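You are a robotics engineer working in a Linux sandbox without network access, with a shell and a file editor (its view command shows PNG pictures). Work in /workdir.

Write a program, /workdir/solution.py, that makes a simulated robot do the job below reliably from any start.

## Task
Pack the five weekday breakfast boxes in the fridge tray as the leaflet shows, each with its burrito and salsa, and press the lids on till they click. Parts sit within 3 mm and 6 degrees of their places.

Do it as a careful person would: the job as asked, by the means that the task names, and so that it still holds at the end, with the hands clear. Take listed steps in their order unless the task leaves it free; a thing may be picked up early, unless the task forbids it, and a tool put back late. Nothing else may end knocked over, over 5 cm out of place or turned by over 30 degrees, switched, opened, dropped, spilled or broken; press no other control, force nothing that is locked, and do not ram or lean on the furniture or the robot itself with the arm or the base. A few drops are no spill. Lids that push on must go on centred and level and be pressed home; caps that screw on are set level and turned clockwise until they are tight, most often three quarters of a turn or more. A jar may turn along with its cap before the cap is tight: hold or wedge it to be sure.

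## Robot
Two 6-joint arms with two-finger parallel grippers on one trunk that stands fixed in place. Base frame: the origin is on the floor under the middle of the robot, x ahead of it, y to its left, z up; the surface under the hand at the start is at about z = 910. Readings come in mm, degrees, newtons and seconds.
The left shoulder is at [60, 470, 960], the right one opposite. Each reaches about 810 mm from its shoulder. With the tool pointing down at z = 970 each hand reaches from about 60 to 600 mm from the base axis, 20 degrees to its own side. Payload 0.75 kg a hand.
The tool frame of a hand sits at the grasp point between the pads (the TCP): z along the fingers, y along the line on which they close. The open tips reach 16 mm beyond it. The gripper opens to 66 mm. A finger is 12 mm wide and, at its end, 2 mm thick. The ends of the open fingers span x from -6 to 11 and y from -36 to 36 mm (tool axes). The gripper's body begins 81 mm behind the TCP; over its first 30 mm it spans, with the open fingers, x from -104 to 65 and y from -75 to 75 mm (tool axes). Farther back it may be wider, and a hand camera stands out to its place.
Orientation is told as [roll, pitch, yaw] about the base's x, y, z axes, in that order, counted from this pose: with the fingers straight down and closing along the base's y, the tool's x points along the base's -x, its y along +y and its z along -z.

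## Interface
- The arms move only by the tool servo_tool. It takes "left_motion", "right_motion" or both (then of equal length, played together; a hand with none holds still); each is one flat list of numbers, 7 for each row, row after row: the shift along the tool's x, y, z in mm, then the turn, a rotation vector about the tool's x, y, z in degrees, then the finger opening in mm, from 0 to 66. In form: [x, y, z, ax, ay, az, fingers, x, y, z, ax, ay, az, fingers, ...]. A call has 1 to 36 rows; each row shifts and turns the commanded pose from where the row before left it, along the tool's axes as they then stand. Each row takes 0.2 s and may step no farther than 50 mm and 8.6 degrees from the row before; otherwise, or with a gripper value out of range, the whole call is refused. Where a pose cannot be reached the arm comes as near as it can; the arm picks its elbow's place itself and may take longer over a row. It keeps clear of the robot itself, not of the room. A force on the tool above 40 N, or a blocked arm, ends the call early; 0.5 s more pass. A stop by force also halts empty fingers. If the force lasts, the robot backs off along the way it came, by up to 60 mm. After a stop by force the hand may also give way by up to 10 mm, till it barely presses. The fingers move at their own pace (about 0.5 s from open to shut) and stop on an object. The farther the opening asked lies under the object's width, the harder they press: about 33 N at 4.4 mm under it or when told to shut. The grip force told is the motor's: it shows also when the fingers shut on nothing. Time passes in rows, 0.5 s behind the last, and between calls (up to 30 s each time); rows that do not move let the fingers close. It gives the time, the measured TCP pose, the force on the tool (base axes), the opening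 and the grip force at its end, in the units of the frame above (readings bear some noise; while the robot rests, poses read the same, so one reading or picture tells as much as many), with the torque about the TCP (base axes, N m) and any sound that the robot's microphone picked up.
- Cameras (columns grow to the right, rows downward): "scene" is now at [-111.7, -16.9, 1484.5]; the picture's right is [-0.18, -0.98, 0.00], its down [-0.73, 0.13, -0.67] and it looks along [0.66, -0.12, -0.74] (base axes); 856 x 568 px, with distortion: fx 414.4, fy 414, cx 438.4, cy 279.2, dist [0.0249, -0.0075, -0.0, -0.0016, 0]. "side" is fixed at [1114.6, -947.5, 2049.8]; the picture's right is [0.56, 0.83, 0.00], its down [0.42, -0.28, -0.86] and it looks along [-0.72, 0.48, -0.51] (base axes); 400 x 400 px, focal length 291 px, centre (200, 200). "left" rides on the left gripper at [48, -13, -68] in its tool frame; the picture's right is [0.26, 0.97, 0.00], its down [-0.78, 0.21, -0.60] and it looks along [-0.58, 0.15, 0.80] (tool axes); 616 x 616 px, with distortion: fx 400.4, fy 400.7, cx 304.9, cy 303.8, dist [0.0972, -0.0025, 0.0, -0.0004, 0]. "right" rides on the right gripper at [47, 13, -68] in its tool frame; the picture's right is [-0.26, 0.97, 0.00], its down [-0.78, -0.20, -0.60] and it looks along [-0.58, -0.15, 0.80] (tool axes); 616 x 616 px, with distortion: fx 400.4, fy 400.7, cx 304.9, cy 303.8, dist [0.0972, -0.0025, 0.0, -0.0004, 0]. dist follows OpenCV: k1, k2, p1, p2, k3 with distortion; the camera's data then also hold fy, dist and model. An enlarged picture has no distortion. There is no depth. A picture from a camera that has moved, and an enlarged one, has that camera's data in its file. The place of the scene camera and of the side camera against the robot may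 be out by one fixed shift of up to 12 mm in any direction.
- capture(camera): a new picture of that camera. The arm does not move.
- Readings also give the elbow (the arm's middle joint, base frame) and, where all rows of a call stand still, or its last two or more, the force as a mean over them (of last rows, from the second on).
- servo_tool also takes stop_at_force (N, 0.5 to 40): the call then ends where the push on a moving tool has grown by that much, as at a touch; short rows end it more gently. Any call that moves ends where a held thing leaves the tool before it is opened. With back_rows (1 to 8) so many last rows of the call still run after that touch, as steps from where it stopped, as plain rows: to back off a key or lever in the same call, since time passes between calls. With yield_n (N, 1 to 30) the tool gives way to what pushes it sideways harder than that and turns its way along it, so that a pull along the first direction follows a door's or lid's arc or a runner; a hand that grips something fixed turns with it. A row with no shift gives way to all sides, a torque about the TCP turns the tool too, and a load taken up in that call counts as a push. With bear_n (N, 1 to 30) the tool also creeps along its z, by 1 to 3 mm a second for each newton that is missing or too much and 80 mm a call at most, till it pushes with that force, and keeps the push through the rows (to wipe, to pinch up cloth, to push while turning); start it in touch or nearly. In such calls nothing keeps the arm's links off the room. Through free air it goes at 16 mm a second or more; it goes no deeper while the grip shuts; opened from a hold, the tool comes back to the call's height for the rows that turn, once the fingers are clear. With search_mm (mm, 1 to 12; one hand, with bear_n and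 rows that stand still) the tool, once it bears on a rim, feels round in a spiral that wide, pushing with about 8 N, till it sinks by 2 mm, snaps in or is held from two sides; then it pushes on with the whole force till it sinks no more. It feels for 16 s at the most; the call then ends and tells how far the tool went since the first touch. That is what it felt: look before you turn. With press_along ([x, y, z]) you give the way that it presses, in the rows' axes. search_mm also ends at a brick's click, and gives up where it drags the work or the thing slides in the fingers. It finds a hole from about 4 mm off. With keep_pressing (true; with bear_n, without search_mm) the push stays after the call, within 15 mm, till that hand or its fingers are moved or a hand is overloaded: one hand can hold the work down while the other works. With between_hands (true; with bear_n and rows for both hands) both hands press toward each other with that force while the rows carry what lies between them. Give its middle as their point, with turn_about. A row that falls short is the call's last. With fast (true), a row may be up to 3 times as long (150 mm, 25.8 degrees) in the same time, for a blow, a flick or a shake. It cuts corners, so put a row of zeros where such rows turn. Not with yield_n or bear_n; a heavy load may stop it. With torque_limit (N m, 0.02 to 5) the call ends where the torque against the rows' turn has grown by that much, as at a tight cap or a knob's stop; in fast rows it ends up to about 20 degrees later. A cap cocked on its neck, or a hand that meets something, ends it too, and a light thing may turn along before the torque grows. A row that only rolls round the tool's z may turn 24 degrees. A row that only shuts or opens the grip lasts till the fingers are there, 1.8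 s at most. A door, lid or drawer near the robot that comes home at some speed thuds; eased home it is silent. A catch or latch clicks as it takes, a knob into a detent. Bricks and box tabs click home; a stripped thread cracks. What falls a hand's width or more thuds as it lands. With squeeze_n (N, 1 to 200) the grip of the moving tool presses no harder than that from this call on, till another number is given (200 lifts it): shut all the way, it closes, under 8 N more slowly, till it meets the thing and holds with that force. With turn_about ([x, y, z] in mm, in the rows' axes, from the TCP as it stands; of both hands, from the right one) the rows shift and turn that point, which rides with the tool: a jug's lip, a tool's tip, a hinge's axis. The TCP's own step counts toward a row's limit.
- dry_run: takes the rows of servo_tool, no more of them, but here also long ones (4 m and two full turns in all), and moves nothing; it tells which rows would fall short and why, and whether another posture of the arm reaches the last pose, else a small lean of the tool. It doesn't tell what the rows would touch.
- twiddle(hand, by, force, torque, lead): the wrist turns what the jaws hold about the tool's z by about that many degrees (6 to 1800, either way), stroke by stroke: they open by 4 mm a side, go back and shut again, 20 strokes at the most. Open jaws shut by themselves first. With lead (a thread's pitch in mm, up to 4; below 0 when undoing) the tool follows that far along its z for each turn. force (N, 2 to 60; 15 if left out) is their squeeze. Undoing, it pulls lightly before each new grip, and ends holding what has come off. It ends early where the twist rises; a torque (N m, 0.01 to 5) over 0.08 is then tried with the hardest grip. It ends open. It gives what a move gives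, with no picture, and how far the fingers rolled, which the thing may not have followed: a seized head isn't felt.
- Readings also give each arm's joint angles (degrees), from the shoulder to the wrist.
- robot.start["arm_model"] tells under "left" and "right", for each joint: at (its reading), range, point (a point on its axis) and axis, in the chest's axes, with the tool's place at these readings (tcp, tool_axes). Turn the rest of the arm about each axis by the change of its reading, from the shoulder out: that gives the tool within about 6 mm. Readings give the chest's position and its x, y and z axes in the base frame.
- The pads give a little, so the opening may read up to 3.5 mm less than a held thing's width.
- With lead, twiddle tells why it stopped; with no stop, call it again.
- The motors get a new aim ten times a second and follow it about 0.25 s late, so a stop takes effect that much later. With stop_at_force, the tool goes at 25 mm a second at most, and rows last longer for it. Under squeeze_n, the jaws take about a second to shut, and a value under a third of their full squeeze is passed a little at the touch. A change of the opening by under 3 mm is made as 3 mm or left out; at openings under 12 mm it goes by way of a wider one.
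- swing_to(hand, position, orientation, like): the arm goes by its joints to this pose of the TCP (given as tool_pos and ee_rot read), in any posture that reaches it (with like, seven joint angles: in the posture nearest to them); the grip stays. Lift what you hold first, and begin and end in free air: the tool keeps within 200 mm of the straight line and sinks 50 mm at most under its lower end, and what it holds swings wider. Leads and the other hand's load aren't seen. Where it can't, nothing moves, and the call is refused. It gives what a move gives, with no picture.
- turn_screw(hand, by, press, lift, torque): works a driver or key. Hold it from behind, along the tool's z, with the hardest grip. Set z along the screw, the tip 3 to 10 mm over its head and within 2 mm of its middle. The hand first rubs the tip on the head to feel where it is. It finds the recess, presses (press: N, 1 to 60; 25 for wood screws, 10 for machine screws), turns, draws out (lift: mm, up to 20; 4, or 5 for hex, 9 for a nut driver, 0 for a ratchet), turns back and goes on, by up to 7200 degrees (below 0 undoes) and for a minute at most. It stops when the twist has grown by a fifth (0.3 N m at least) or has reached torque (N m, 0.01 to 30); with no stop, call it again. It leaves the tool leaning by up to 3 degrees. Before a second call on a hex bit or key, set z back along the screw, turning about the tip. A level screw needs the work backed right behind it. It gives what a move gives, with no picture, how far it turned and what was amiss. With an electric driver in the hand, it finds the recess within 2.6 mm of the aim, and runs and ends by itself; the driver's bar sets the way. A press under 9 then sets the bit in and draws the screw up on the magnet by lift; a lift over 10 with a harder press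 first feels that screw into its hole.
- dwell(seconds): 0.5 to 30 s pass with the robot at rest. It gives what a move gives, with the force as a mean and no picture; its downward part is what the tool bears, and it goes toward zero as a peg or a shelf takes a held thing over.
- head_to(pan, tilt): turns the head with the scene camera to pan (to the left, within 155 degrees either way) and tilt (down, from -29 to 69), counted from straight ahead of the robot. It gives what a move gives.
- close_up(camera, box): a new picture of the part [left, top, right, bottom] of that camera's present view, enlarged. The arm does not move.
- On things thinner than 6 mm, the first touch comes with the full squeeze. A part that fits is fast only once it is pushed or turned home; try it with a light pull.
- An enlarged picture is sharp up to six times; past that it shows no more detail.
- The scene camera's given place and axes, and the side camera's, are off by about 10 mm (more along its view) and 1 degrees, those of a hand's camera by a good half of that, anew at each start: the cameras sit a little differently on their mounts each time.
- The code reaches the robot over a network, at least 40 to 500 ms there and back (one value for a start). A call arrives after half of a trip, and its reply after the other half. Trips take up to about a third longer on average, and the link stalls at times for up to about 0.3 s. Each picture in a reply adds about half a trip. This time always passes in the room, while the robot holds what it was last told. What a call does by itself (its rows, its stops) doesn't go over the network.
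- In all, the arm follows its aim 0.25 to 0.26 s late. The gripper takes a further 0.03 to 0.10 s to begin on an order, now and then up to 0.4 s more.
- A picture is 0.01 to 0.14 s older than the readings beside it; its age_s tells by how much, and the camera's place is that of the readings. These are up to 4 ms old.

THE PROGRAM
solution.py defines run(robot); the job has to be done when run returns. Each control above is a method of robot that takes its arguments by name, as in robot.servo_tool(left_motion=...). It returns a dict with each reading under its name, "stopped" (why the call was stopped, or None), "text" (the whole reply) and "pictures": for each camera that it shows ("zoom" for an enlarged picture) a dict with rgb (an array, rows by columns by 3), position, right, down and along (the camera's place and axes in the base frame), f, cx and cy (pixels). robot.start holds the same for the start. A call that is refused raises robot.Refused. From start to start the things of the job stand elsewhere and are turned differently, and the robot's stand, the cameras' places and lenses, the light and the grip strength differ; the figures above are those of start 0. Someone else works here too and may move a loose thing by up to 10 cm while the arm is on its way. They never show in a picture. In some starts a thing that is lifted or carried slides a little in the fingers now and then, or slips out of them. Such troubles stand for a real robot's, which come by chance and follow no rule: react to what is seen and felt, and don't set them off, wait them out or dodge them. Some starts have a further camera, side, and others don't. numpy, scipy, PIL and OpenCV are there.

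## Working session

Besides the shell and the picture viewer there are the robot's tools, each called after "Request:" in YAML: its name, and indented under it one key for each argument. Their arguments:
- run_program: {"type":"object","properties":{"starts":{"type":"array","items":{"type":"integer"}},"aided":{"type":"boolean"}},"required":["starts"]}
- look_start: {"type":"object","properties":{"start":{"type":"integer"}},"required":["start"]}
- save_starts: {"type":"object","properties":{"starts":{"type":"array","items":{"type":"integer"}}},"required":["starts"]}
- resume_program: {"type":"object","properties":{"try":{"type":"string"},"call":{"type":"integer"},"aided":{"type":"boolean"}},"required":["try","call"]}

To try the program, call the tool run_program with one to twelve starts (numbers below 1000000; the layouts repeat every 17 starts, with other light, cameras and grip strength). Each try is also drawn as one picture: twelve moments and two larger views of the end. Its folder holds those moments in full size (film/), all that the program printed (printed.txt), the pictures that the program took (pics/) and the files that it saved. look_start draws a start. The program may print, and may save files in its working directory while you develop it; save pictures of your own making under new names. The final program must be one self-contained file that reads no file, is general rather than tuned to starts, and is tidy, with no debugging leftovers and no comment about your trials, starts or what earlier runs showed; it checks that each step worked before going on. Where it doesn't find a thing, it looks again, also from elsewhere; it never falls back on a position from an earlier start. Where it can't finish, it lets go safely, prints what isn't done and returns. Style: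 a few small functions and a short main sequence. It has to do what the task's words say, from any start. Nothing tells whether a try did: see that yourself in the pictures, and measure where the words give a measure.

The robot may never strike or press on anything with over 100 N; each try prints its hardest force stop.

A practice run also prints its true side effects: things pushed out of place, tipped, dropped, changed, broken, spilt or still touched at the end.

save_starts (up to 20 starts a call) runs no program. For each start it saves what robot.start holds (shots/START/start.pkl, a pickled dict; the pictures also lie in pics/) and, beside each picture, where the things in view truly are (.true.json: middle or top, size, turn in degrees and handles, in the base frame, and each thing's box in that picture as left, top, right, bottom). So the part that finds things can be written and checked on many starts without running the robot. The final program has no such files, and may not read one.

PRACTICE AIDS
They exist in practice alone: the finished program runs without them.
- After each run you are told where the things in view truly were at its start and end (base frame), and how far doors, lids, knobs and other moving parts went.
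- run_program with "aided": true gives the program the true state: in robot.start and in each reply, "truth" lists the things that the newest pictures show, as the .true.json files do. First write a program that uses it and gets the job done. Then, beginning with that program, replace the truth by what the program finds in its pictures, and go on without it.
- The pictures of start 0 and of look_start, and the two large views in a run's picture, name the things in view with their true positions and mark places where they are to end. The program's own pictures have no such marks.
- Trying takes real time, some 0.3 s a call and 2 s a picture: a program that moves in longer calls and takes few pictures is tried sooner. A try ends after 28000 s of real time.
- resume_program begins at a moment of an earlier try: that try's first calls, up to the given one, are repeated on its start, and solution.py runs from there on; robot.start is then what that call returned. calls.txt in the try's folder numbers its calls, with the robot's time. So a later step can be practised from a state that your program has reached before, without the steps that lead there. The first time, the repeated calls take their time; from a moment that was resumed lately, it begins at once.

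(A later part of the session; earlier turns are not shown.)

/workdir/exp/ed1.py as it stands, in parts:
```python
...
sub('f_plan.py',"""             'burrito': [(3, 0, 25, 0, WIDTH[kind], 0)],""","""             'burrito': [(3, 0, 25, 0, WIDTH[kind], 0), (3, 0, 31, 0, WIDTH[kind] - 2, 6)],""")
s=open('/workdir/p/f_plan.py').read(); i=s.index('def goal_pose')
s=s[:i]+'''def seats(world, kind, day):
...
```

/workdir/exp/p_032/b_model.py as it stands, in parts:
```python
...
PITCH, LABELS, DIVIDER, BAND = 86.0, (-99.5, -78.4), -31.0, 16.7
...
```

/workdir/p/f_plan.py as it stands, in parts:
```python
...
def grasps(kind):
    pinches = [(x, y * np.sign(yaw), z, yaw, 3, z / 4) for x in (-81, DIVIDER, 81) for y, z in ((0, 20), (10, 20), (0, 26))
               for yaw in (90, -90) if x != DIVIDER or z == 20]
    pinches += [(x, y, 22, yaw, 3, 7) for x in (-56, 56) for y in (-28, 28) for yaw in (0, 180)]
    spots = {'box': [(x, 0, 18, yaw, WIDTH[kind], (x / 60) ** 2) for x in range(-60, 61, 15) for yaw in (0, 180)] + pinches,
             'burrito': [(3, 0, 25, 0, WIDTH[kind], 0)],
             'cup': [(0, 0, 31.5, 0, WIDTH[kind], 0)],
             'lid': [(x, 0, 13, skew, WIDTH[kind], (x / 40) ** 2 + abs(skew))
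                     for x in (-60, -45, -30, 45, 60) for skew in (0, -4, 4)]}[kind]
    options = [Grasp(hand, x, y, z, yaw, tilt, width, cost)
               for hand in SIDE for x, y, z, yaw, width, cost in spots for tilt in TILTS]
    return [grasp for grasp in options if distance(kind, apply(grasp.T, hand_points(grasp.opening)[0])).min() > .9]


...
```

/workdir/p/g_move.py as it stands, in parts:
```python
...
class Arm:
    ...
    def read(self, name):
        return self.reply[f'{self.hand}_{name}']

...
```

```bash
cd /workdir; cat p/i_job.py; cat exp/dev.py
```

```text
# ---------------------------------------------------------------- picking and placing

HOVER, CLEAR, NEAR = 45, 21, 12
SQUEEZE = {'box': 25, 'burrito': 12, 'cup': 12, 'lid': 15}
SNUG = {'box': 1.8, 'burrito': 2.4, 'cup': 2.2}       # a part that lands farther off is set in anew


def offset(kind, A, B):
    """How far apart two poses of a part are: level distance and turn."""
    D = inv(B) @ A
    return norm(D[:2, 3]), abs(wrap(heading(D), {'box': 360, 'cup': 1e-6}.get(kind, 180)))


def alike(kind, T, other):
    """Of the poses in which a part looks as it does at T, the nearest to the other."""
    turns = T @ pose([0, 0, 0], turn(2, np.arange(0, 360, {'box': 360, 'cup': 1}.get(kind, 180))))
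    return turns[(turns[:, :3, :3] * other[:3, :3]).sum((1, 2)).argmax()]


def vagueness(arm, part):
    """The standard error of the part's place against this hand."""
    x, y, *_, yaw = np.diag(arm.world.spread(arm, part))
    return np.sqrt(x + y + yaw * (part.kind != 'cup') * np.radians(SIZE[part.kind][0]) ** 2)


def slipping(world, part, doubt):
    """The root of a covariance for a held part that may slide (along, across, up) and turn about the fingertips."""
    back = inv(world.pose(part)) @ pose(TIP)
    R = np.c_[np.cross(back[:3, 1], [0, 0, 1]), back[:3, 1], [0, 0, 1]]
    lever, turning = np.radians(np.cross(back[:3, 3], np.eye(3)).T), R * (.15 if part.kind == 'cup' else 1)
    return np.block([[R, lever @ turning], [0 * R, turning]]) * doubt


def approach(arm, part, tool):
    """Hovers over a part and measures it anew, since someone may have moved it; gives the tool's pose at it."""
    world, expected, opening = arm.world, arm.world.pose(part), arm.opening

    def seen_there(fits):
        if part.base is None or np.greater(offset(part.kind, world.pose(part), expected), (6, 5)).any():
            raise Trouble(f'the {part} has moved')
        return part in fits

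    arm.travel(arm.hover(tool, HOVER))
    world.loosen(part, resting(3, 2))
    seen = seen_there(arm.look())
    if not seen or vagueness(arm, part) > 1.2:
        if not any(seen_there(inspect(arm, expected, height)) or seen for height in (200, 290)) and part.last is None:
            world.lose(part, expected)
            raise Trouble(f'the {part} is not to be seen')
        arm.opening = opening
        arm.travel(arm.hover(tool, HOVER))
        seen_there(arm.look())
    return arm.within_reach(alike(part.kind, world.pose(part), expected) @ inv(expected) @ tool, 3)


def holds(arm, grasp):
    return max(grasp.width - 7, 1) < arm.read('opening') < grasp.width + 5


def seize(arm, part, grasp, T):
    """Lowers the open fingers from just above the tool pose T, and closes them on the part."""
    world = arm.world
    arm.settle(T, 1.5)
    for attempt in range(3):
        arm.stroke(T, CLEAR)
        arm.settle(T, 1)
        if abs(arm.stroke(T, 0, 1.2)) < 4 and arm.astray(T) < 3:
            break
    else:
        raise Trouble(f'the fingers did not get down at the {part}')
    arm.fingers(0, squeeze_n=SQUEEZE[part.kind] if grasp.width > 10 else 200)
    held, pinched = inv(arm.pose()) @ world.pose(part) @ grasp.sag, grasp.width < 10
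    if not pinched:                   # the fingers have centred it
        middle = apply(inv(held), TIP[None]) * [part.kind != 'cup', 0, 1]
        held = pose(apply(held, middle)[0] * [0, -1, 0]) @ held
    world.put(part, held, np.zeros(6), arm.hand)
    world.loosen(part, slipping(world, part, [1, 1.5, 1, 4, 2, 2] if pinched else [.7, .4, .7, .6, 1.5, 1.5]))


def pick(arm, part, grasp, tool):
    arm.opening = grasp.opening
    T = approach(arm, part, tool)
    seize(arm, part, grasp, T)
    arm.origin = arm.pose()
    if not holds(arm, grasp):
        raise Trouble(f'the fingers missed the {part}')
    arm.stroke(T, HOVER)
    check_load(arm, part, grasp)


def check_load(arm, part, grasp):
    """Measures how the part sits in the fingers, where it may have slid."""
    world = arm.world
    arm.look()
    held, before = world.pose(part), (world.x.copy(), world.P.copy())
    world.loosen(part, slipping(world, part, [.8, .15, .8, .3, 1.5, .3]))
    fit = track(world, arm.view, part, slipping(world, part, [5, .3, 5, 1, 8, 1]))
    slide = untwist(inv(held) @ world.pose(part))
    if part.kind in ('burrito', 'lid') and norm(slide[:3]) < 3.5 and norm(slide[3:]) < 5.5:
        world.x, world.P = before     # their faint edges tell no more than the grasp did
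    if not holds(arm, grasp) or (fit and fit.good.mean() < .5 and len(world.failed) < 4):
        raise Trouble(f'the {part} has slipped')


def release(arm, T, opening):
    """Opens the fingers, only a little while they are low, and lifts them clear."""
    arm.fingers(opening)
    arm.stroke(T, HOVER)
    arm.opening = OPEN
    arm.stroke(T, 2 * HOVER)


def lower(arm, T, opening, slack):
    """Lowers the load from just above T, and anew if it meets something or comes down off its aim."""
    points = hand_points(opening)[0]
    heights = [h for h in np.arange(-.5, 9) if clearance(arm.world, apply(raised(T, h), points)).min() > 1.2]
    for limit in (slack, slack + .3, slack + .6, np.inf) if heights else ():
        if arm.settle(T) < 2.5:
            down = arm.stroke(T, heights[0], 2) < 3.5
            if arm.world.clicks or (down and norm(arm.misses(arm.q, T).mean(0)[:2]) < limit):
                return True
        arm.stroke(T, NEAR)
    return False


def place(arm, part, grasp, target, tool):
    """Sets the held part down with the tool near the given pose; target() tells where, by the newest pictures."""
    world = arm.world
    level = target()[2, 3] - TABLE
    capping, packing = level > 20, 1 < level < 12

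    def aim():
        T = alike(part.kind, target(), tool @ world.pose(part)) @ inv(world.pose(part))
        return arm.within_reach(T, .7 if capping or packing else 8)

    arm.travel(arm.hover(aim(), HOVER))
    if capping:                       # a clear lid can't be made out over the tray
        arm.look()
    else:
        check_load(arm, part, grasp)
    if arm.settle(aim()) > 3.5 or arm.stroke(aim(), NEAR, 6) > 6:
        raise Trouble(f'the {part} does not get over its place')
    if not capping:
        check_load(arm, part, grasp)
    T, opening = aim(), min(arm.read('opening') + (5 if grasp.width > 10 else 14), OPEN)
    if not holds(arm, grasp) or not lower(arm, T, opening, 1 if packing else np.inf):
        raise Trouble(f'the {part} does not go down')
    down = arm.pose() @ world.pose(part)
    world.put(part, pose([*down[:2, 3], target()[2, 3]], turn(2, heading(down))), [1.5, 1.5, 1, .7, .7, 1.5])
    release(arm, T, opening)
    if capping:
        return
    if part not in arm.look():
        inspect(arm, down, 200)
    if part.base is None:
        raise Trouble(f'the {part} is not where it was put')


# ---------------------------------------------------------------- working on lids with the fingertips

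def touch(arms, lid, options):
    """Brings the fingertips just short of a lid in the cheapest of these ways; gives arm, way and tool pose."""
    world = arms['left'].world
    spot = Spot(world, lid, world.pose(lid), options, False).check()
    costs = spot.costs.min(0) + [option.cost for option in options]
    if np.isinf(costs.min()):
        raise Trouble('no hand reaches a lid')
    option, T = options[costs.argmin()], spot.tool(costs.argmin())
    arm = take_turn(arms, option.hand)
    arm.opening = option.opening if option.width else 0
    if lid.day is None:
        T = approach(arm, lid, T)
    else:
        arm.travel(arm.hover(T, HOVER))
    arm.settle(T, 1.5)
    arm.stroke(T, NEAR)
    arm.settle(T, 1.5)
    return arm, option, T


def drag(arms, lid):
    """Draws a lid that lies too far for a grasp toward the robot."""
    world = arms['left'].world
    start = world.pose(lid)
    arm, rake, T = touch(arms, lid, rakes())
    rake.cost += 1
    arm.stroke(T, 0, 2)
    way = (T @ inv(rake.T))[:3, :3] @ rake.way
    end = pose(way) @ T
    arm.follow(world.aim(arm.hand, np.array(arm.straight(T, end, 6))), 0, (0, 0, 0 if rake.width else -3))
    arm.stroke(end, HOVER)
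    world.lose(lid, pose(way / 2) @ start)
    inspect(arm, lid.last, 250)


def press(arms, lid):
    """Presses on a lid, and harder if it does not click."""
    arm, _, T = touch(arms, lid, presses())
    for force in (20, 28, 32):
        arm.stroke(T, 1)
        arm.bear(force)
        arm.stroke(T, NEAR)
        if arm.world.clicks:
            break
    arm.stroke(T, HOVER)


def shut(arms, lid, grasp, tool):
    """Presses a lid home; one that won't click is taken off again, to be set on anew."""
    world = arms['left'].world
    if not world.clicks:
        persist(arms, lambda arms: press(arms, lid), 3)
    lid.clicked = world.clicks > 0
    if not lid.clicked:
        arm, T = take_turn(arms, grasp.hand), alike('lid', world.pose(lid), tool @ inv(grasp.T)) @ grasp.T
        arm.opening = grasp.opening
        arm.travel(arm.hover(T, HOVER))
        seize(arm, lid, grasp, raised(T, 6))
        arm.stroke(T, HOVER)
        raise Trouble('a lid did not click')


# ---------------------------------------------------------------- the job

def accept(world, part, day, limit):
    """Counts a part as packed if it sits within the limit; the more often it didn't, the less strict the test."""
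    limits = np.array([limit, limit + 1.5]) + .2 * part.tries
    good = part.base is not None and all((offset(part.kind, world.pose(part), T) < limits).all()
                                         for T in seats(world, part.kind, day))
    part.day, part.tries = (day, part.tries) if good else (None, part.tries + 1)
    return good


def review(arm, tool, day):
    """Measures a day's box from where this hand will bring the lid; tells if all still sits well."""
    world = arm.world
    packed = [world.filled(kind, day) for kind in ('box', 'burrito', 'cup')]
    arm.opening = OPEN
    arm.travel(arm.hover(tool, 90))
    arm.look()
    for part in packed:
        world.loosen(part, resting(1.5, 1))
        track(world, arm.view, part, resting(6, 4))
    return all(accept(world, part, day, 2.8) for part in packed if part.base is not None) \
        and all(part.day == day for part in packed)


def carry(arms, part, day):
    """Takes a part one leg of the way to its place; False if no way leads there."""
    world = arms['left'].world
    goal = goal_pose(world, part.kind, day)
    close = offset(part.kind, world.pose(part), goal)[0] < 10
    strays = [other for other in beneath(world, part.kind, goal, 0) if other.day is None and other is not world.tray]
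    cost, grasp, start, spot = plan(world, part, goal)
    if cost == np.inf or (set(strays) - {part} and not close):
        return close and accept(world, part, day, 3)
    arm, index, last = take_turn(arms, grasp.hand), start.options.index(grasp), spot.T is goal
    if last and part.kind == 'lid' and not review(arm, spot.tool(index), day):
        return True
    world.failed.append(grasp)        # stays if the carry fails, so that the next try differs
    pick(arm, part, grasp, start.tool(index))
    world.clicks = 0
    place(arm, part, grasp, lambda: goal_pose(world, part.kind, day) if last else spot.T, spot.tool(index))
    if last and part.kind == 'lid':
        part.day = day
        shut(arms, part, grasp, spot.tool(index))
    elif last:
        accept(world, part, day, SNUG[part.kind])
    world.failed.clear()
    return True


def fill(arms, kind, days):
    """Does the next thing toward filling these days with parts of one kind; False if nothing can be done."""
    world = arms['left'].world
    loose = [part for part in world.standing() if part.kind == kind and part.day is None and part.tries < 8]
    for day in days:
        goal = goal_pose(world, kind, day)
        for part in sorted(loose, key=lambda part: norm((world.pose(part) - goal)[:3, 3])):
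            if part.hue == LEAFLET[kind][day] and carry(arms, part, day):
                return True
    far = [part for part in loose if kind == 'lid' and world.pose(part)[0, 3] > 560]
    if far:
        drag(arms, min(far, key=lambda part: world.pose(part)[0, 3]))
    return bool(far)


def advance(arms):
    """Does the next thing in the leaflet's order; False if nothing is left that can be done."""
    world, ready = arms['left'].world, range(4, -1, -1)
    for part in world.parts:
        if part.base is None and part.tries < 6:
            part.tries += 3 * (not seek(arms, part))
            return True
    for kind in LEAFLET:
        days = [day for day in ready if not world.filled(kind, day)]
        if days and fill(arms, kind, days):
            return True
        ready = [day for day in ready if day not in days]
    return False


def recover(arms):
    """Frees the hands after trouble: what one holds goes back to where it was taken up."""
    for arm in arms.values():
        part = arm.load()
        if part:
            arm.call('dwell', seconds=2)          # fingers that have lost it come to shut
        if part and arm.read('opening') > 1:
            arm.travel(arm.hover(arm.origin, HOVER))
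            arm.settle(arm.origin, 2)
            arm.stroke(arm.origin, 1, 3)
        here = arm.pose()
        if part:
            arm.world.lose(part, here @ arm.world.pose(part))
        if part or here[2, 3] < SAFE + HOVER:
            release(arm, here, min(arm.read('opening') + 6, OPEN))
            inspect(arm, pose([*here[:2, 3], TABLE]), 290)


def look_round(arms):
    for arm in arms.values():
        arm.swing(inverse(arm.hand, vantage(arm.hand, 380, SIDE[arm.hand] * 440, 1230, SIDE[arm.hand] * 30, 25)))
        arm.look()
    survey(arms, arm.world.parts)
    if arm.world.tray.base is not None:
        arm.world.leaflet = leaflet_span(arm.world)
    return arm.world.tray.base is None


def stand_clear(arms):
    recover(arms)
    for arm in arms.values():
        park(arm)


def persist(arms, step, rounds):
    """Repeats a step for as long as it tells of more to do, and recovers from trouble on the way."""
    troubled = False
    for _ in range(rounds):
        try:
            if troubled:
                recover(arms)
            troubled = False
            if not step(arms):
                return
        except Trouble as trouble:
            print('Trying again:', trouble)
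            troubled = True


def run(robot):
    world = World()
    arms = {hand: Arm(robot, world, hand) for hand in SIDE}
    persist(arms, look_round, 3)
    if world.tray.base is not None:
        persist(arms, advance, 90)
    persist(arms, stand_clear, 4)
    missing = [f'{DAYS[day]} {kind}' for kind in LEAFLET for day in range(5) if not world.filled(kind, day)]
    missing += [f'{DAYS[lid.day]} click' for lid in world.parts if lid.kind == 'lid' and lid.day is not None
                and not lid.clicked]
    print('Not done: ' + ', '.join(missing) if missing else 'All five boxes are packed and their lids have clicked.')


import pickle as _pk, time as _tm
_LOG=open('log.txt','w'); _N=[0]; _T0=_tm.time()
def dlog(*a): _LOG.write(' '.join(map(str,a))+'\n'); _LOG.flush()
np.set_printoptions(precision=1,suppress=True,linewidth=200)
def snapshot(w): return dict(x=w.x.copy(),P=w.P.astype(np.float32),parts=[(p.base,p.hand,p.day,p.tries) for p in w.parts],last_q=dict(w.last_q),leaflet=w.leaflet)
_last={}
def tdiff(r):
    out=[]
    for t in r.get('truth') or []:
        c=np.array(t['centre']); k=t['name'].split()[-1][:3]
        near=[(norm(c-v),kk) for kk,v in _last.items() if kk[0]==k]
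        dist,key=min(near) if near else (1e9,None)
        if dist>20: _last[(k,len(_last))]=c
        elif dist>0:
            if c[2]<943 and abs(c[2]-_last[key][2])<2: out.append(f'{k}{c.astype(int).tolist()}{(c-_last[key]).astype(int).tolist()}')
            _last[key]=c
    if out: dlog('   ~',_N[0],*out)
_call=Arm.call
def _dcall(self,name,**a):
    r=_call(self,name,**a); _N[0]+=1
    tdiff(r)
    extra=[l for l in r['text'].split('\n') if l and not l.startswith(('t:','left','right','chest','head'))]
    extra=[l for l in extra if not l.startswith('stops so far')]+[l for l in r['text'].split('\n') if 'out of reach' in l]
    if r.get('stopped') or (extra and name!='capture'): dlog('   !',_N[0],name,r.get('stopped'),extra)
    return r
Arm.call=_dcall
_look=Arm.look
def _dlook(self,*a,**k):
    t=_tm.process_time(); p=self.load(); before=p and self.world.pose(p); known=self.world.known(); f=_look(self,*a,**k); now=self.world.known()
    dlog('  look',_N[0],self.hand[0],'t=%.0f'%self.reply['t'],' '.join('%s%s:%.2f/%d'%(p.hue[0],p.kind[:3],x.match,x.seen) for p,x in f.items()),
         *['+'+str(q)+tr(q,self.world) for q in now if q not in known],*['LOST '+str(q) for q in known if q not in now]); return f
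Arm.look=_dlook
_View=View
class View(_View):
    def __init__(self,shot,reply,hand):
        _View.__init__(self,shot,reply,hand); p=self.lens
        pic=dict(p); pic['rgb']=cv2.imencode('.png',p['rgb'])[1]
        with open('looks.pkl','ab') as f: _pk.dump(dict(n=_N[0],hand=hand,pic=pic,reply=reply,truth=shot.get('truth'),world=snapshot(_W[0])),f)
_W=[None]; _winit=World.__init__
def _dinit(self): _winit(self); _W[0]=self
World.__init__=_dinit
def perr(arm,T):
    A=arm.pose(); return np.r_[apply(A,TIP[None])[0]-apply(T,TIP[None])[0],untwist(inv(T)@A)[3:]]
_settle=Arm.settle
def _dsettle(self,T,*a,**k):
    n=_N[0]; r=_settle(self,T,*a,**k); dlog('   settle',_N[0],'%.1f'%r,'n',_N[0]-n,'d=%.0f'%norm(self.world.wrist(self.hand,T))); return r
Arm.settle=_dsettle
_stroke=Arm.stroke
def _dstroke(self,T,h=0,*a,**k):
    n=_N[0]; r=_stroke(self,T,h,*a,**k)
    if h<20: dlog('   stroke',_N[0],h,'%.1f'%r,'n',_N[0]-n,self.misses(self.levelled(T),T)[:2].ravel(),'F',self.read('ft_force'))
    return r
Arm.stroke=_dstroke
_fingers=Arm.fingers
def _dfingers(self,o,**k):
    n=self.reply['t']; r=_fingers(self,o,**k); dlog('   fingers',_N[0],o,'->',self.read('opening'),self.read('grip_force'),'%.1fs'%(self.reply['t']-n)); return r
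Arm.fingers=_dfingers
def desc(g):
    t=np.degrees(np.arctan2(np.hypot(*g.T[:2,2]),-g.T[2,2]))*np.sign(g.T[2,0]+1e-9); tip=apply(g.T,TIP[None])[0]
    return f"{g.hand[0].upper()}{'p' if g.width<10 else ''}{tip[0]:.0f}/{t:.0f}"
def show(w):
    for p in w.parts: dlog(' ',p,'?' if p.base is None else '%.1f %.1f %.1f %.1f'%(*w.pose(p)[:3,3],heading(w.pose(p))),p.hand or '',p.day)
def tr(part,w):
    return '?' if part.base is None else '(%.0f,%.0f,%.0f,%.0f)'%(*w.pose(part)[:3,3],heading(w.pose(part)))
def _wrap(name,fmt):
    f=globals()[name]
    def g(*a,**k):
        dlog(name.upper(),_N[0],fmt(*a,**k))
        try: return f(*a,**k)
        except Trouble as e: dlog('TROUBLE in',name,e); raise
    globals()[name]=g
_wrap('pick',lambda arm,part,g,T:f'{part} {tr(part,arm.world)} {desc(g)}')
_wrap('drag',lambda arms,lid:tr(lid,_W[0])); _wrap('press',lambda arms,lid:tr(lid,_W[0])); _wrap('recover',lambda arms:''); _wrap('survey',lambda arms,w:len(w))
_wrap('inspect',lambda arm,T,h=0:T[:2,3])
_place=place
def place(arm,part,grasp,target,tool):
    dlog('PLACE',_N[0],part,target()[:3,3],round(heading(target())))
    try: _place(arm,part,grasp,target,tool)
    except Trouble as e: dlog('TROUBLE in place',e); raise
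    dlog('   result',untwist(inv(target())@alike(part.kind,arm.world.pose(part),target())))
_snaps={}
_advance=advance
def advance(arms):
    _snaps[_N[0]]=dict(world=snapshot(_W[0]),arms={h:dict(sent=a.sent,opening=a.opening,trim=a.trim.copy(),origin=a.origin) for h,a in arms.items()})
    with open('snaps.pkl','ab') as f: _pk.dump((_N[0],_snaps.pop(_N[0])),f)
    dlog('ADVANCE',_N[0])
    if _NP[0]>MAXTROUBLE or max(a.reply['t'] for a in arms.values())>MAXT: _print('DEV CAP'); return False
    return _advance(arms)
_NP=[0]; MAXTROUBLE=14; MAXT=3600
_send=Arm.send
def _dsend(self,c,**k):
    return _send(self,c,**k)
Arm.send=_dsend
_send2=Arm.send
def _dsend2(self,c,**k):
    q0=self.q.copy()
    try: return _send2(self,c,**k)
    finally:
        with open('moves.pkl','ab') as f: _pk.dump(dict(n=_N[0],hand=self.hand,q0=q0,c=c,q=self.q.copy(),F=self.read('ft_force'),trim=self.trim.copy()),f)
Arm.send=_dsend2
_bear=Arm.bear
def _dbear(self,f):
    a=self.pose(); _bear(self,f); dlog('   bear',_N[0],f,'tip',apply(self.pose(),TIP[None])[0],'by',apply(self.pose(),TIP[None])[0]-apply(a,TIP[None])[0],self.read('ft_force'))
Arm.bear=_dbear
_touch=touch
def touch(arms,lid,options):
    r=_touch(arms,lid,options); dlog('   touch',desc(r[1]),r[1].way,apply(r[2],TIP[None])[0]); return r
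_accept=accept
def accept(world,part,day,*a):
    r=_accept(world,part,day,*a)
    dlog('   ACCEPT' if part.day==day else '   REJECT',part,day,*([untwist(inv(T)@alike(part.kind,world.pose(part),T))[[0,1,2,5]] for T in seats(world,part.kind,day)] if part.base is not None else [])); return r
_wrap('seek',lambda arms,p:f'{p} {None if p.last is None else p.last[:2,3]}')
_check=check_load
def check_load(arm,part,grasp):
    b=arm.world.pose(part); _F.clear()
    try: _check(arm,part,grasp)
    finally: dlog('   load',_N[0],_F.get(part),'held',untwist(inv(b)@arm.world.pose(part)),'op',arm.read('opening'))
_F={}; _track=track
def track(world,view,part,leeway=None):
    f=_track(world,view,part,leeway); _F[part]=f and '%.2f/%d'%(f.match,f.seen); return f
_wrap('review',lambda arm,T,day:day); _wrap('shut',lambda arms,lid,g,T:f'{lid.day} clicks {_W[0].clicks}')
_print=print
def print(*a): dlog('PRINT',_N[0],*a); _NP[0]+=1; _print(' '.join(map(str,a))[:70])
def finale(robot):
    show(_W[0]); T=[]
    for c in ('scene','side','left','right'):
        try: T+=robot.capture(camera=c).get('truth') or []
        except robot.Refused: pass
    _pk.dump(dict(world=snapshot(_W[0]),truth=T,start=robot.start.get('truth'),t=robot.dwell(seconds=.5)['t']),open('end.pkl','wb'))
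_run=run
def run(robot):
    guarded(_run,robot)
def guarded(f,robot):
    import traceback
    for g in (f,finale):
        try: g(robot)
        except Exception as e: dlog('CRASH',traceback.format_exc()); _print('CRASH',repr(e)[:100])
```

```bash
cd /workdir; cat exp/far.py; echo -----; cat exp/far2.py; echo -----; cat exp/creep.py; echo ----; cat exp/job_sim.py; echo ----; cat exp/smoke.py; echo ---; cat exp/score.py
```

```text
# reach margin of the first grasp of the far box, with and without its neighbours
src=open('/workdir/exp/plan_sim.py').read().split("if __name__")[0]; exec(src)
for st in range(17):
    if st==11: continue
    out=[]
    for gone in (('blue','green'),('blue','green','orange'),('blue','green','orange','red')):
      for shift in (8,):
        W=layout(st); W.leaflet=leaflet_span(W)
        for p in W.known(): p.base=pose([shift,0,0])@p.base
        for p in W.known():
            if p.kind=='box' and p.hue in gone: d=LEAFLET['box'].index(p.hue); W.put(p,goal_pose(W,'box',d),resting(1,1)); p.day=d
        y=[p for p in W.known() if p.kind=='box' and p.hue=='yellow'][0]
        c,g,s,sp=plan(W,y,goal_pose(W,'box',2))
        if c==np.inf: out.append('   none'+' '*24); continue
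        T=s.tool(s.options.index(g)); out.append('%-10s z%.0f c%3.0f spare %3.0f |'%(desc(g,0),apply(g.T,TIP[None])[0,2],c,REACH-norm(W.wrist(g.hand,T))))
    print('%2d'%st,W.pose(y)[:2,3].round(),'%4.0f'%heading(W.pose(y)),*out,flush=True)
-----
src=open('/workdir/exp/plan_sim.py').read().split("if __name__")[0]; exec(src)
for st,gone in ((15,('blue','green')),(15,('blue','green','orange')),(2,('blue','green')),(7,('blue','green','orange','red')),(9,('blue','green','orange','red'))):
        W=layout(st); W.leaflet=leaflet_span(W)
        for p in W.known(): p.base=pose([8,0,0])@p.base
        for p in W.known():
            if p.kind=='box' and p.hue in gone: d=LEAFLET['box'].index(p.hue); W.put(p,goal_pose(W,'box',d),resting(1,1)); p.day=d
        y=[p for p in W.known() if p.kind=='box' and p.hue=='yellow'][0]; G=grasps('box')
        s=Spot(W,y,W.pose(y),G,True); c0=s.costs.min(0).copy(); s.check(); e=Spot(W,y,goal_pose(W,'box',2),G,False).check()
        sp=np.array([REACH-norm(W.wrist(g.hand,s.tools[0,i])) for i,g in enumerate(G)])
        print(st,gone,W.leaflet,'start:',[(desc(G[i],0),round(apply(G[i].T,TIP[None])[0,2]),round(sp[i]),round(c0[i],1),round(s.costs[0,i],1)) for i in np.argsort(-sp)[:6]])
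        print('    end:',[(desc(G[i],0),round(e.costs[0,i],1)) for i in np.argsort(e.costs[0])[:8]], len(stages(W,y)))
-----
exec(open('/workdir/exp/base.py').read())
def stream(f):
    with open(f,'rb') as h:
        while True:
            try: yield pickle.load(h)
            except EOFError: return
for run in sys.argv[1:]:
    D={h:[] for h in SIDE}
    for d in stream(f'/workdir/runs/{run}/looks.pkl'):
        p=d['pic']; C=pose(np.array(p['position']),np.array([p['right'],p['down'],p['along']]).T); q=joints(d['reply'],d['hand'])
        D[d['hand']].append((d['n'],q[2],inv(forward(d['hand'],q))@C))
    if run==sys.argv[1]: print({k:v for k,v in p.items() if k!='rgb'})
    for h in SIDE:
        M=np.median([m for _,_,m in D[h]],0); E=np.array([untwist(inv(M)@m) for _,_,m in D[h]]); e=norm(E[:,:3],axis=1)
        print(run,h,len(e),'med %.2f p90 %.2f'%(np.median(e),np.percentile(e,90)),'rot p90 %.2f'%np.percentile(norm(E[:,3:],axis=1),90),[(D[h][i][0],round(D[h][i][1]),round(e[i],1)) for i in np.argsort(-e)[:7]])
----
# whole job on a kinematic stand-in: checks planning and paths
src=open('/workdir/exp/plan_sim.py').read().split("if __name__")[0]; exec(src); exec(open('/workdir/exp/fake.py').read())
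GIVE=GIVE*0; FRICTION=FRICTION*0
Arm.command=lambda s,q,sense=0,push=0:q
def sim(st,seed=0):
    rng=np.random.default_rng(seed+st); W=layout(st); R=Fake(st); out=[]; worst=[99,99]
    boxes=[p for p in W.known() if p.kind=='box']; src=layout((st+5+seed)%17 if (st+5+seed)%17!=11 else 0); ty=W.tray.base[1,3]
    for lid,b in zip([p for p in W.parts if p.kind=='lid'],[p for p in src.known() if p.kind=='box']):
        for k in range(100):
            T=pose([b.base[0,3],min(ty-240,-340)-rng.uniform(0,200),910],turn(2,-heading(b.base)))
            if all(distance(o.kind,apply(inv(W.pose(o)),apply(T,hull_points('lid')))).min()>8 for o in W.known()): break
        W.put(lid,T,resting(1,1))
    W.leaflet=leaflet_span(W); arms={h:Arm(R,W,h) for h in SIDE}; truth={}
    def look(s):
        for p,T in truth.items():
            if p.base is None: W.put(p,T,resting(1,1))
        return {p:1 for p in W.known()}
    Arm.look=look; g=globals(); g['track']=lambda *a:None; g['vagueness']=lambda a,p:0; g['holds']=lambda a,gr:True
    def fingers(s,o,**k):
        s.opening=o if o else s.want; s.send([None]*2)
    Arm.fingers=fingers
    def mypick(arm,part,grasp,T): arm.want=grasp.width; out.append(f'{part.kind[:3]}:{desc(grasp,0)}'); _pick(arm,part,grasp,T)
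    def mydrag(arms,lid):
        T=W.pose(lid); w=np.array([450,-450,910])-T[:3,3]; truth[lid]=pose(w*min(1,120/norm(w)))@T; out.append('DRAG(%.0f,%.0f,%.0f)'%(*T[:2,3],heading(T))); _drag(arms,lid)
    def travel(s,T):
        n=len(R.trace); _travel(s,T); tr=np.array([t for h,t in R.trace[n:]]); pts=np.vstack([hand_points(s.opening)[0]]+([apply(W.pose(s.load()),hull_points(s.load().kind))] if s.load() else []))
        c=clearance(W,apply(tr,pts)).min(1)[min(4,len(tr)-1):].min(); worst[0]=min(worst[0],c)
        if c<3:
            C=clearance(W,apply(tr,pts)); C[:min(4,len(tr)-1)]=99; i,j=np.unravel_index(C.argmin(),C.shape)
            out.append('CLOSE%.0f[%d/%d %s at %s]'%(c,i,len(tr),pts[j].round().astype(int).tolist(),apply(tr[i],pts[j][None])[0].round().astype(int).tolist()))
    def bear(s,f): s.world.clicks+=1
    g['pick']=mypick; g['drag']=mydrag; Arm.travel=travel; Arm.bear=bear; g['print']=lambda *a:out.append('['+' '.join(map(str,a))+']')
    for arm in arms.values(): arm.swing(inverse(arm.hand,vantage(arm.hand,380,SIDE[arm.hand]*440,1230,SIDE[arm.hand]*30,25)))
    persist(arms,advance,90); persist(arms,stand_clear,3); out+=['NOT DONE '+str(p) for p in W.parts[1:] if p.day is None]
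    del g['print']; return out,R.t,worst
_pick,_drag,_travel=pick,drag,Arm.travel
for st in map(int,sys.argv[2:]):
    t=time.time(); out,T,worst=sim(st,int(sys.argv[1])); print(st,' '.join(out),'T=%.0f'%T,'clear %.0f'%worst[0],'cpu %.0f'%(time.time()-t),flush=True)
----
# runs the built solution.py for a while on a kinematic stand-in that replays the pictures of a real try
import os,runpy,sys
exec(open('/workdir/exp/base.py').read()); exec(open('/workdir/exp/fake.py').read())
L=looks('017_start4'); os.makedirs('/tmp/smoke',exist_ok=True); os.chdir('/tmp/smoke')
class Stop(BaseException): pass
class F(Fake):
    n=0
    def capture(s,camera):
        s.n+=1
        if s.n>int(sys.argv[1]): raise Stop
        if camera not in SIDE: return s.reply()
        q=inverse(camera,s.T[camera]); d=min((d for d in L if d['hand']==camera),key=lambda d:norm(joints(d['reply'],camera)-q))
        pic=dict(d['pic']); pic['rgb']=cv2.imdecode(pic['rgb'],1); return dict(s.reply(),pictures={camera:pic})
    def dwell(s,seconds): return s.reply()
try: runpy.run_path('/workdir/solution.py')['run'](F(4))
except Stop: print('smoke ok')
---
# errors of the packed parts by the truth saved in end.pkl
import pickle,sys,glob,numpy as np
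def score(things):
    U=[]
    for t in things:
        if not any(t['name']==u['name'] and t['size']==u['size'] and np.abs(np.subtract(t['centre'],u['centre'])).max()<3 for u in U): U.append(t)
    tray=[t for t in U if 'tray' in t['name']][0]
    def local(t,ref):
        a=np.radians(ref['yaw']+90); d=np.subtract(t['centre'],ref['centre'])
        return np.array([np.cos(a)*d[0]+np.sin(a)*d[1],-np.sin(a)*d[0]+np.cos(a)*d[1]])
    kind=lambda t:'tray' if 'tray' in t['name'] else 'lid' if 'lid' in t['name'] or t['size'][2]==28 else 'box' if 'box' in t['name'] else 'bur' if 'burr' in t['name'] else 'cup' if 'cup' in t['name'] else t['name']
    rows=[]; used=[tray]; worst=0
    for day in range(5):
        y=(2-day)*86; row=[]
        box=[t for t in U if kind(t)=='box' and np.hypot(*(local(t,tray)-[8.3,y]))<25]
        for k,x,z in (('box',0,932),('bur',25.5,941),('cup',-56.5,940),('lid',0,None)):
            c=[t for t in U if kind(t)==k and np.hypot(*(local(t,tray)-[8.3+x,y]))<25]
            if not c: row.append(k+' -'); continue
            t=c[0]; used.append(t); e=local(t,tray)-[8.3+x,y]; f=local(t,box[0])-[x,0] if box and k!='box' else e
            dy=0 if k=='cup' else (t['yaw']-tray['yaw']+90)%180-90; dz=t['centre'][2]-(z or 956); tilt=t['tilt']-(90 if k=='bur' else 0)
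            bad=max(np.hypot(*e),np.hypot(*f))>3 or abs(dy)>5 or abs(dz)>1.5 or abs(tilt)>2; worst=max(worst,np.hypot(*e),np.hypot(*f))
            row.append('%s%s(%.1f,%.1f)%s%s%s%s'%('!!' if bad else '',k,*e,'' if k=='box' else '/%.1f'%np.hypot(*f),' a%d'%dy if abs(dy)>1 else '',' z%d'%t['centre'][2] if abs(dz)>.5 else '',' t%d'%tilt if tilt else ''))
        rows.append('  '.join(row))
    return rows,[(t['name'],t['centre']) for t in U if not any(t is u for u in used)],worst
if __name__=='__main__':
  for run in sorted(glob.glob(f'/workdir/runs/{sys.argv[1]}*')):
    try: d=pickle.load(open(run+'/end.pkl','rb'))
    except Exception as e: print(run,e); continue
    rows,rest,worst=score(d['truth']); print(run.split('/')[-1],'t=%.0f'%d['t'],'worst %.1f'%worst,rest)
    for r in rows:
        if '!!' in r or ' -' in r[:-4] or len(sys.argv)>2: print('   ',r)
```

```bash
cd /workdir; python3 - <<'E'
import re
f='p/f_plan.py'; s=open(f).read()
old="""    pinches = [(x, y * np.sign(yaw), z, yaw, 3, z / 4) for x in (-81, DIVIDER, 81) for y, z in ((0, 20), (10, 20), (0, 26))
               for yaw in (90, -90) if x != DIVIDER or z == 20]
"""
new="""    pinches = [(x, y * np.sign(yaw), z, yaw, 3, z / 4 + (y < 0)) for x in (-81, DIVIDER, 81) for yaw in (90, -90)
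               for y, z in ((0, 20), (10, 20), (0, 23), (0, 26), (-8, 26)) if x != DIVIDER or z == 20]
"""
assert old in s; open(f,'w').write(s.replace(old,new))
E
time python3 exp/far.py
```

```text
 0 [742. 276.]   99 Lp81/41    z23 c 27 spare  41 | Lp81/41    z23 c 34 spare  41 | Lp81/41    z23 c 37 spare  41 |
 1 [782. 304.]    2 Lp-56/41   z25 c 21 spare  44 | Lp-56/41   z25 c 21 spare  44 | Lp-56/41   z25 c 21 spare  44 |
 2 [792. 241.]   32    none                         Lp-81/51   z30 c 31 spare   4 | Lp-81/55   z30 c 50 spare  12 |
 3 [775. 273.]   35 Lp-81/46   z26 c 23 spare  19 | Lp-81/51   z30 c 20 spare  30 | Lp-81/41   z29 c 26 spare  11 |
 4 [791. 203.]  172 L60/51     z22 c 24 spare  37 | L60/51     z22 c 32 spare  37 | L60/51     z22 c 35 spare  37 |
 5 [781. 273.] -136 Lp81/46    z29 c 37 spare  24 | Lp81/51    z24 c 34 spare  23 | Lp81/51    z24 c 36 spare  23 |
 6 [765. 251.]  169 L60/46     z21 c 23 spare  66 | L45/46     z21 c 31 spare  52 | L45/46     z21 c 41 spare  52 |
 7 [781. 282.]  -39 L-60/41    z21 c 34 spare  21 | L-60/46    z21 c 33 spare  35 | L-60/46    z21 c 47 spare  35 |
 8 [798. 382.]  119 Lp81/41    z29 c 35 spare  12 | Lp81/51    z24 c 29 spare  25 | Lp81/51    z24 c 29 spare  25 |
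 9 [736. 295.] -130 Lp81/35    z23 c 37 spare  33 | Lp81/41    z23 c 37 spare  52 |    none                        
10 [722. 256.]   98 Lp81/41    z23 c 27 spare  54 | Lp81/41    z23 c 34 spare  54 | Lp81/41    z23 c 37 spare  54 |
12 [769. 362.] -156 Lp56/51    z26 c 32 spare  69 | Lp81/51    z24 c 29 spare  22 | Lp81/51    z24 c 29 spare  22 |
13 [803. 429.]  103 Lp81/46    z29 c 36 spare  24 | Lp81/51    z24 c 29 spare  23 | Lp81/51    z24 c 29 spare  23 |
14 [770. 264.]   20 Lp-81/46   z29 c 29 spare   6 | Lp-81/51   z30 c 24 spare  11 | Lp-56/51   z26 c 40 spare  40 |
15 [820. 255.]  -77    none                            none                            none                        
16 [751. 245.]  -31 L-60/35    z21 c 30 spare  36 | L-30/46    z21 c 30 spare  43 | L-30/46    z21 c 33 spare  43 |
real	1m45.673s
user	1m16.368s
sys	0m0.498s
```

```bash
cd /workdir; python3 exp/creep.py 033_start65 033_start61 033_start52 2>&1 | tail -8; grep -n -i "TROUBLE\|PRINT" runs/033_start61/log.txt runs/033_start52/log.txt runs/033_start67/log.txt runs/033_start56/log.txt
```

```text
{'position': array([ 553.1,  105.9, 1195.4]), 'right': array([-0.15, -0.98,  0.17]), 'down': array([-0.98,  0.12, -0.17]), 'along': array([ 0.15, -0.19, -0.97]), 'f': 400.4, 'cx': 304.9, 'cy': 303.8, 'fy': 400.7, 'dist': array([ 0.1, -0. ,  0. , -0. ,  0. ]), 'model': 'radial', 'age_s': 0.051}
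033_start65 left 87 med 0.38 p90 0.72 rot p90 0.18 [(150, 22, np.float64(2.9)), (260, 56, np.float64(2.7)), (572, 38, np.float64(1.4)), (155, 49, np.float64(1.2)), (234, 22, np.float64(1.1)), (285, 53, np.float64(1.0)), (457, 46, np.float64(0.8))]
033_start65 right 93 med 0.43 p90 0.72 rot p90 0.15 [(667, 76, np.float64(0.8)), (753, 73, np.float64(0.8)), (442, 87, np.float64(0.8)), (351, 67, np.float64(0.8)), (700, 104, np.float64(0.8)), (445, 115, np.float64(0.8)), (126, 50, np.float64(0.8))]
033_start61 left 55 med 0.64 p90 1.25 rot p90 0.12 [(108, 90, np.float64(1.3)), (840, 94, np.float64(1.3)), (336, 103, np.float64(1.3)), (245, 108, np.float64(1.3)), (59, 45, np.float64(1.3)), (94, 103, np.float64(1.3)), (111, 55, np.float64(1.2))]
033_start61 right 110 med 0.40 p90 0.74 rot p90 0.12 [(736, 41, np.float64(2.6)), (766, 41, np.float64(1.6)), (788, 67, np.float64(1.5)), (773, 41, np.float64(1.5)), (795, 67, np.float64(1.1)), (747, 41, np.float64(0.9)), (40, 37, np.float64(0.9))]
033_start52 left 69 med 0.44 p90 0.74 rot p90 0.13 [(257, 52, np.float64(1.7)), (386, 59, np.float64(1.0)), (72, 53, np.float64(0.8)), (123, 40, np.float64(0.8)), (174, 67, np.float64(0.8)), (184, 69, np.float64(0.8)), (115, 143, np.float64(0.7))]
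033_start52 right 80 med 0.48 p90 0.82 rot p90 0.13 [(28, 54, np.float64(1.9)), (664, 38, np.float64(1.1)), (527, 102, np.float64(1.0)), (498, 30, np.float64(1.0)), (519, 41, np.float64(0.9)), (692, 65, np.float64(0.9)), (579, 105, np.float64(0.8))]
runs/033_start61/log.txt:66:TROUBLE in pick the green box has moved
runs/033_start61/log.txt:67:PRINT 94 Trying again: the green box has moved
runs/033_start61/log.txt:427:TROUBLE in place stopped in row 6 (right hand): the held thing left the tool; the commanded pose is now the measured one
runs/033_start61/log.txt:428:PRINT 461 Trying again: stopped in row 6 (right hand): the held thing left the tool; the commanded pose is now the measured one
runs/033_start61/log.txt:522:TROUBLE in place the clear lid does not go down
runs/033_start61/log.txt:523:PRINT 550 Trying again: the clear lid does not go down
runs/033_start61/log.txt:643:TROUBLE in place the clear lid does not go down
runs/033_start61/log.txt:644:PRINT 669 Trying again: the clear lid does not go down
runs/033_start61/log.txt:836:PRINT 866 All five boxes are packed and their lids have clicked.
runs/033_start52/log.txt:279:TROUBLE in pick the red cup has moved
runs/033_start52/log.txt:280:PRINT 314 Trying again: the red cup has moved
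runs/033_start52/log.txt:544:TROUBLE in shut a lid did not click
runs/033_start52/log.txt:545:PRINT 562 Trying again: a lid did not click
runs/033_start52/log.txt:726:PRINT 759 All five boxes are packed and their lids have clicked.
runs/033_start67/log.txt:170:TROUBLE in place the yellow box does not go down
runs/033_start67/log.txt:171:PRINT 201 Trying again: the yellow box does not go down
runs/033_start67/log.txt:695:PRINT 721 All five boxes are packed and their lids have clicked.
runs/033_start56/log.txt:30:TROUBLE in place stopped in row 14 (left hand): the held thing left the tool; the commanded pose is now the measured one
runs/033_start56/log.txt:31:PRINT 53 Trying again: stopped in row 14 (left hand): the held thing left the tool; the commanded pose is now the measured one
runs/033_start56/log.txt:52:TROUBLE in pick the blue box has moved
runs/033_start56/log.txt:53:PRINT 85 Trying again: the blue box has moved
runs/033_start56/log.txt:275:TROUBLE in pick stopped in row 8 (right hand): the held thing left the tool; the commanded pose is now the measured one
runs/033_start56/log.txt:276:PRINT 314 Trying again: stopped in row 8 (right hand): the held thing left the tool; the commanded pose is now the measured one
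runs/033_start56/log.txt:562:TROUBLE in place the clear lid does not go down
runs/033_start56/log.txt:563:PRINT 590 Trying again: the clear lid does not go down
runs/033_start56/log.txt:745:PRINT 765 All five boxes are packed and their lids have clicked.
```

```bash
cd /workdir; time python3 exp/far2.py; sed -n 1,40p exp/plan_sim.py
```

```text
15 ('blue', 'green') (-260, np.float64(241.08048174599915)) start: [('Lp-81/55', 30, -1, np.float64(inf), np.float64(inf)), ('Lp-81/55', 24, -8, np.float64(inf), np.float64(inf)), ('Lp-81/51', 30, -11, np.float64(inf), np.float64(inf)), ('Lp-81/46', 29, -17, np.float64(inf), np.float64(inf)), ('Lp-81/51', 24, -18, np.float64(inf), np.float64(inf)), ('Lp-81/46', 26, -23, np.float64(inf), np.float64(inf))]
    end: [('Rp-81/35', np.float64(0.0)), ('Rp-81/35', np.float64(0.1)), ('Rp-81/35', np.float64(0.1)), ('Rp-81/35', np.float64(0.1)), ('Rp-56/35', np.float64(0.1)), ('Rp-81/35', np.float64(0.1)), ('Rp-81/41', np.float64(0.1)), ('Rp-56/28', np.float64(0.1))] 64
15 ('blue', 'green', 'orange') (-260, np.float64(241.08048174599915)) start: [('Lp-81/55', 30, -1, np.float64(inf), np.float64(inf)), ('Lp-81/55', 24, -8, np.float64(inf), np.float64(inf)), ('Lp-81/51', 30, -11, np.float64(inf), np.float64(inf)), ('Lp-81/46', 29, -17, np.float64(inf), np.float64(inf)), ('Lp-81/51', 24, -18, np.float64(inf), np.float64(inf)), ('Lp-81/46', 26, -23, np.float64(inf), np.float64(inf))]
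    end: [('Rp-81/35', np.float64(0.0)), ('Rp-81/35', np.float64(0.1)), ('Rp-81/35', np.float64(0.1)), ('Rp-81/35', np.float64(0.1)), ('Rp-56/35', np.float64(0.1)), ('Rp-81/35', np.float64(0.1)), ('Rp-81/41', np.float64(0.1)), ('Rp-56/28', np.float64(0.1))] 64
2 ('blue', 'green') (-260, np.float64(246.22556876388887)) start: [('Lp-81/55', 30, 12, np.float64(4.6), np.float64(inf)), ('Lp-81/55', 24, 6, np.float64(9.1), np.float64(inf)), ('Lp-81/51', 30, 4, np.float64(12.0), np.float64(inf)), ('Lp-81/46', 29, -2, np.float64(inf), np.float64(inf)), ('Lp-81/51', 24, -2, np.float64(inf), np.float64(inf)), ('Lp-81/46', 26, -7, np.float64(inf), np.float64(inf))]
    end: [('Rp-81/35', np.float64(0.0)), ('Rp-81/35', np.float64(0.0)), ('Rp-81/35', np.float64(0.0)), ('Rp-81/35', np.float64(0.0)), ('Rp-56/28', np.float64(0.1)), ('Rp-81/35', np.float64(0.1)), ('Rp-56/-28', np.float64(0.1)), ('Rp-56/35', np.float64(0.1))] 52
7 ('blue', 'green', 'orange', 'red') (-260, 260) start: [('Lp-56/55', 26, 68, np.float64(0.1), np.float64(2.8)), ('Lp-56/51', 26, 59, np.float64(0.2), np.float64(0.2)), ('L-60/55', 22, 57, np.float64(0.2), np.float64(inf)), ('L-60/51', 22, 48, np.float64(0.3), np.float64(0.4)), ('Lp-56/46', 25, 45, np.float64(0.3), np.float64(0.3)), ('L-45/55', 22, 45, np.float64(0.3), np.float64(inf))]
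    end: [('Rp-81/35', np.float64(0.0)), ('Rp-81/35', np.float64(0.0)), ('Rp-81/35', np.float64(0.0)), ('Rp-81/35', np.float64(0.0)), ('Rp-81/35', np.float64(0.1)), ('Rp-56/28', np.float64(0.1)), ('Rp-81/28', np.float64(0.1)), ('Rp-56/-28', np.float64(0.1))] 144
9 ('blue', 'green', 'orange', 'red') (-260, 260) start: [('Lp81/55', 30, 90, np.float64(0.1), np.float64(0.4)), ('Lp81/55', 24, 82, np.float64(0.1), np.float64(inf)), ('Lp81/51', 30, 79, np.float64(0.1), np.float64(0.1)), ('Lp81/46', 29, 72, np.float64(0.1), np.float64(0.1)), ('Lp81/51', 24, 72, np.float64(0.1), np.float64(0.1)), ('Lp81/46', 26, 66, np.float64(0.1), np.float64(0.1))]
    end: [('Rp-81/35', np.float64(0.0)), ('Rp-81/35', np.float64(0.1)), ('Rp-81/35', np.float64(0.1)), ('Rp-81/35', np.float64(0.1)), ('Rp-56/35', np.float64(0.1)), ('Rp-56/28', np.float64(0.1)), ('Rp-81/35', np.float64(0.1)), ('Rp-81/41', np.float64(0.1))] 144
exec(open('/workdir/exp/base.py').read())
def layout(st,rng=None):
    th=[]
    for s in (st,st+17,st+34,st+51,st+68):
        for f in glob.glob(f'/workdir/shots/{s}/pics/*.true.json'):
            tj=json.load(open(f)); th+=tj if isinstance(tj,list) else tj['things']
    U=[]; W=World()
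    for t in th:
        if all(norm(np.subtract(t['centre'],u['centre']))>38 for u in U): U.append(t)
    P=lambda t:pose([*t['centre'][:2],910],turn(2,t['yaw']+90))
    W.put(W.tray,P([t for t in U if 'tray' in t['name']][0]),resting(1,1))
    def fill(kind,hues,ts):
        for h,t in zip(hues,ts): W.put([p for p in W.parts if p.kind==kind and p.hue==h and p.base is None][0],t,resting(1,1))
    fill('box',['green','red','blue','orange','yellow'],[P(t) for t in sorted([t for t in U if 'box' in t['name']],key=lambda t:t['centre'][0])])
    b=[t for t in U if 'burr' in t['name']]; fill('burrito',[t['name'].split('-')[0] for t in b],[P(t) for t in b])
    fill('cup',['red','green','red','red','green'],[P(t) for t in sorted([t for t in U if 'cup' in t['name']],key=lambda t:-t['centre'][1])])
    W.leaflet=leaflet_span(W); return W
def desc(g,T):
    t=np.degrees(np.arctan2(np.hypot(*g.T[:2,2]),-g.T[2,2]))*np.sign(g.T[2,0]+1e-9); tip=apply(g.T,TIP[None])[0]
    return f"{g.hand[0].upper()}{'p' if g.width<10 else ''}{tip[0]:.0f}/{t:.0f}"
def simulate(W,kinds):
    out=[]
    for kind in kinds:
        for _ in range(5):
            best=(np.inf,)
            for day in range(4,-1,-1):
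                if any(p.kind==kind and p.day==day for p in W.parts): continue
                for p in W.known():
                    if p.kind==kind and p.hue==LEAFLET[kind][day] and p.day is None:
                        c=plan(W,p,goal_pose(W,kind,day))[0]
                        if c<best[0]: best=(c,p,day)
                if best[0]<np.inf: break
            if best[0]==np.inf: out.append('STUCK '+kind); return out
            c,p,day=best; s=f'{DAYS[day][:2]}[{c:.0f}]'
            for leg in range(4):
                G=goal_pose(W,kind,day); c,g,a,b=plan(W,p,G); s+=' '+desc(g,b.T); W.put(p,b.T,resting(1,1))
                if b.T is G: break
                s+=f'>({b.T[0,3]:.0f},{b.T[1,3]:.0f},{heading(b.T):.0f})'
            p.day=day; out.append(s)
        out.append('\n   ')
real	0m11.714s
user	0m6.310s
sys	0m0.156s
```

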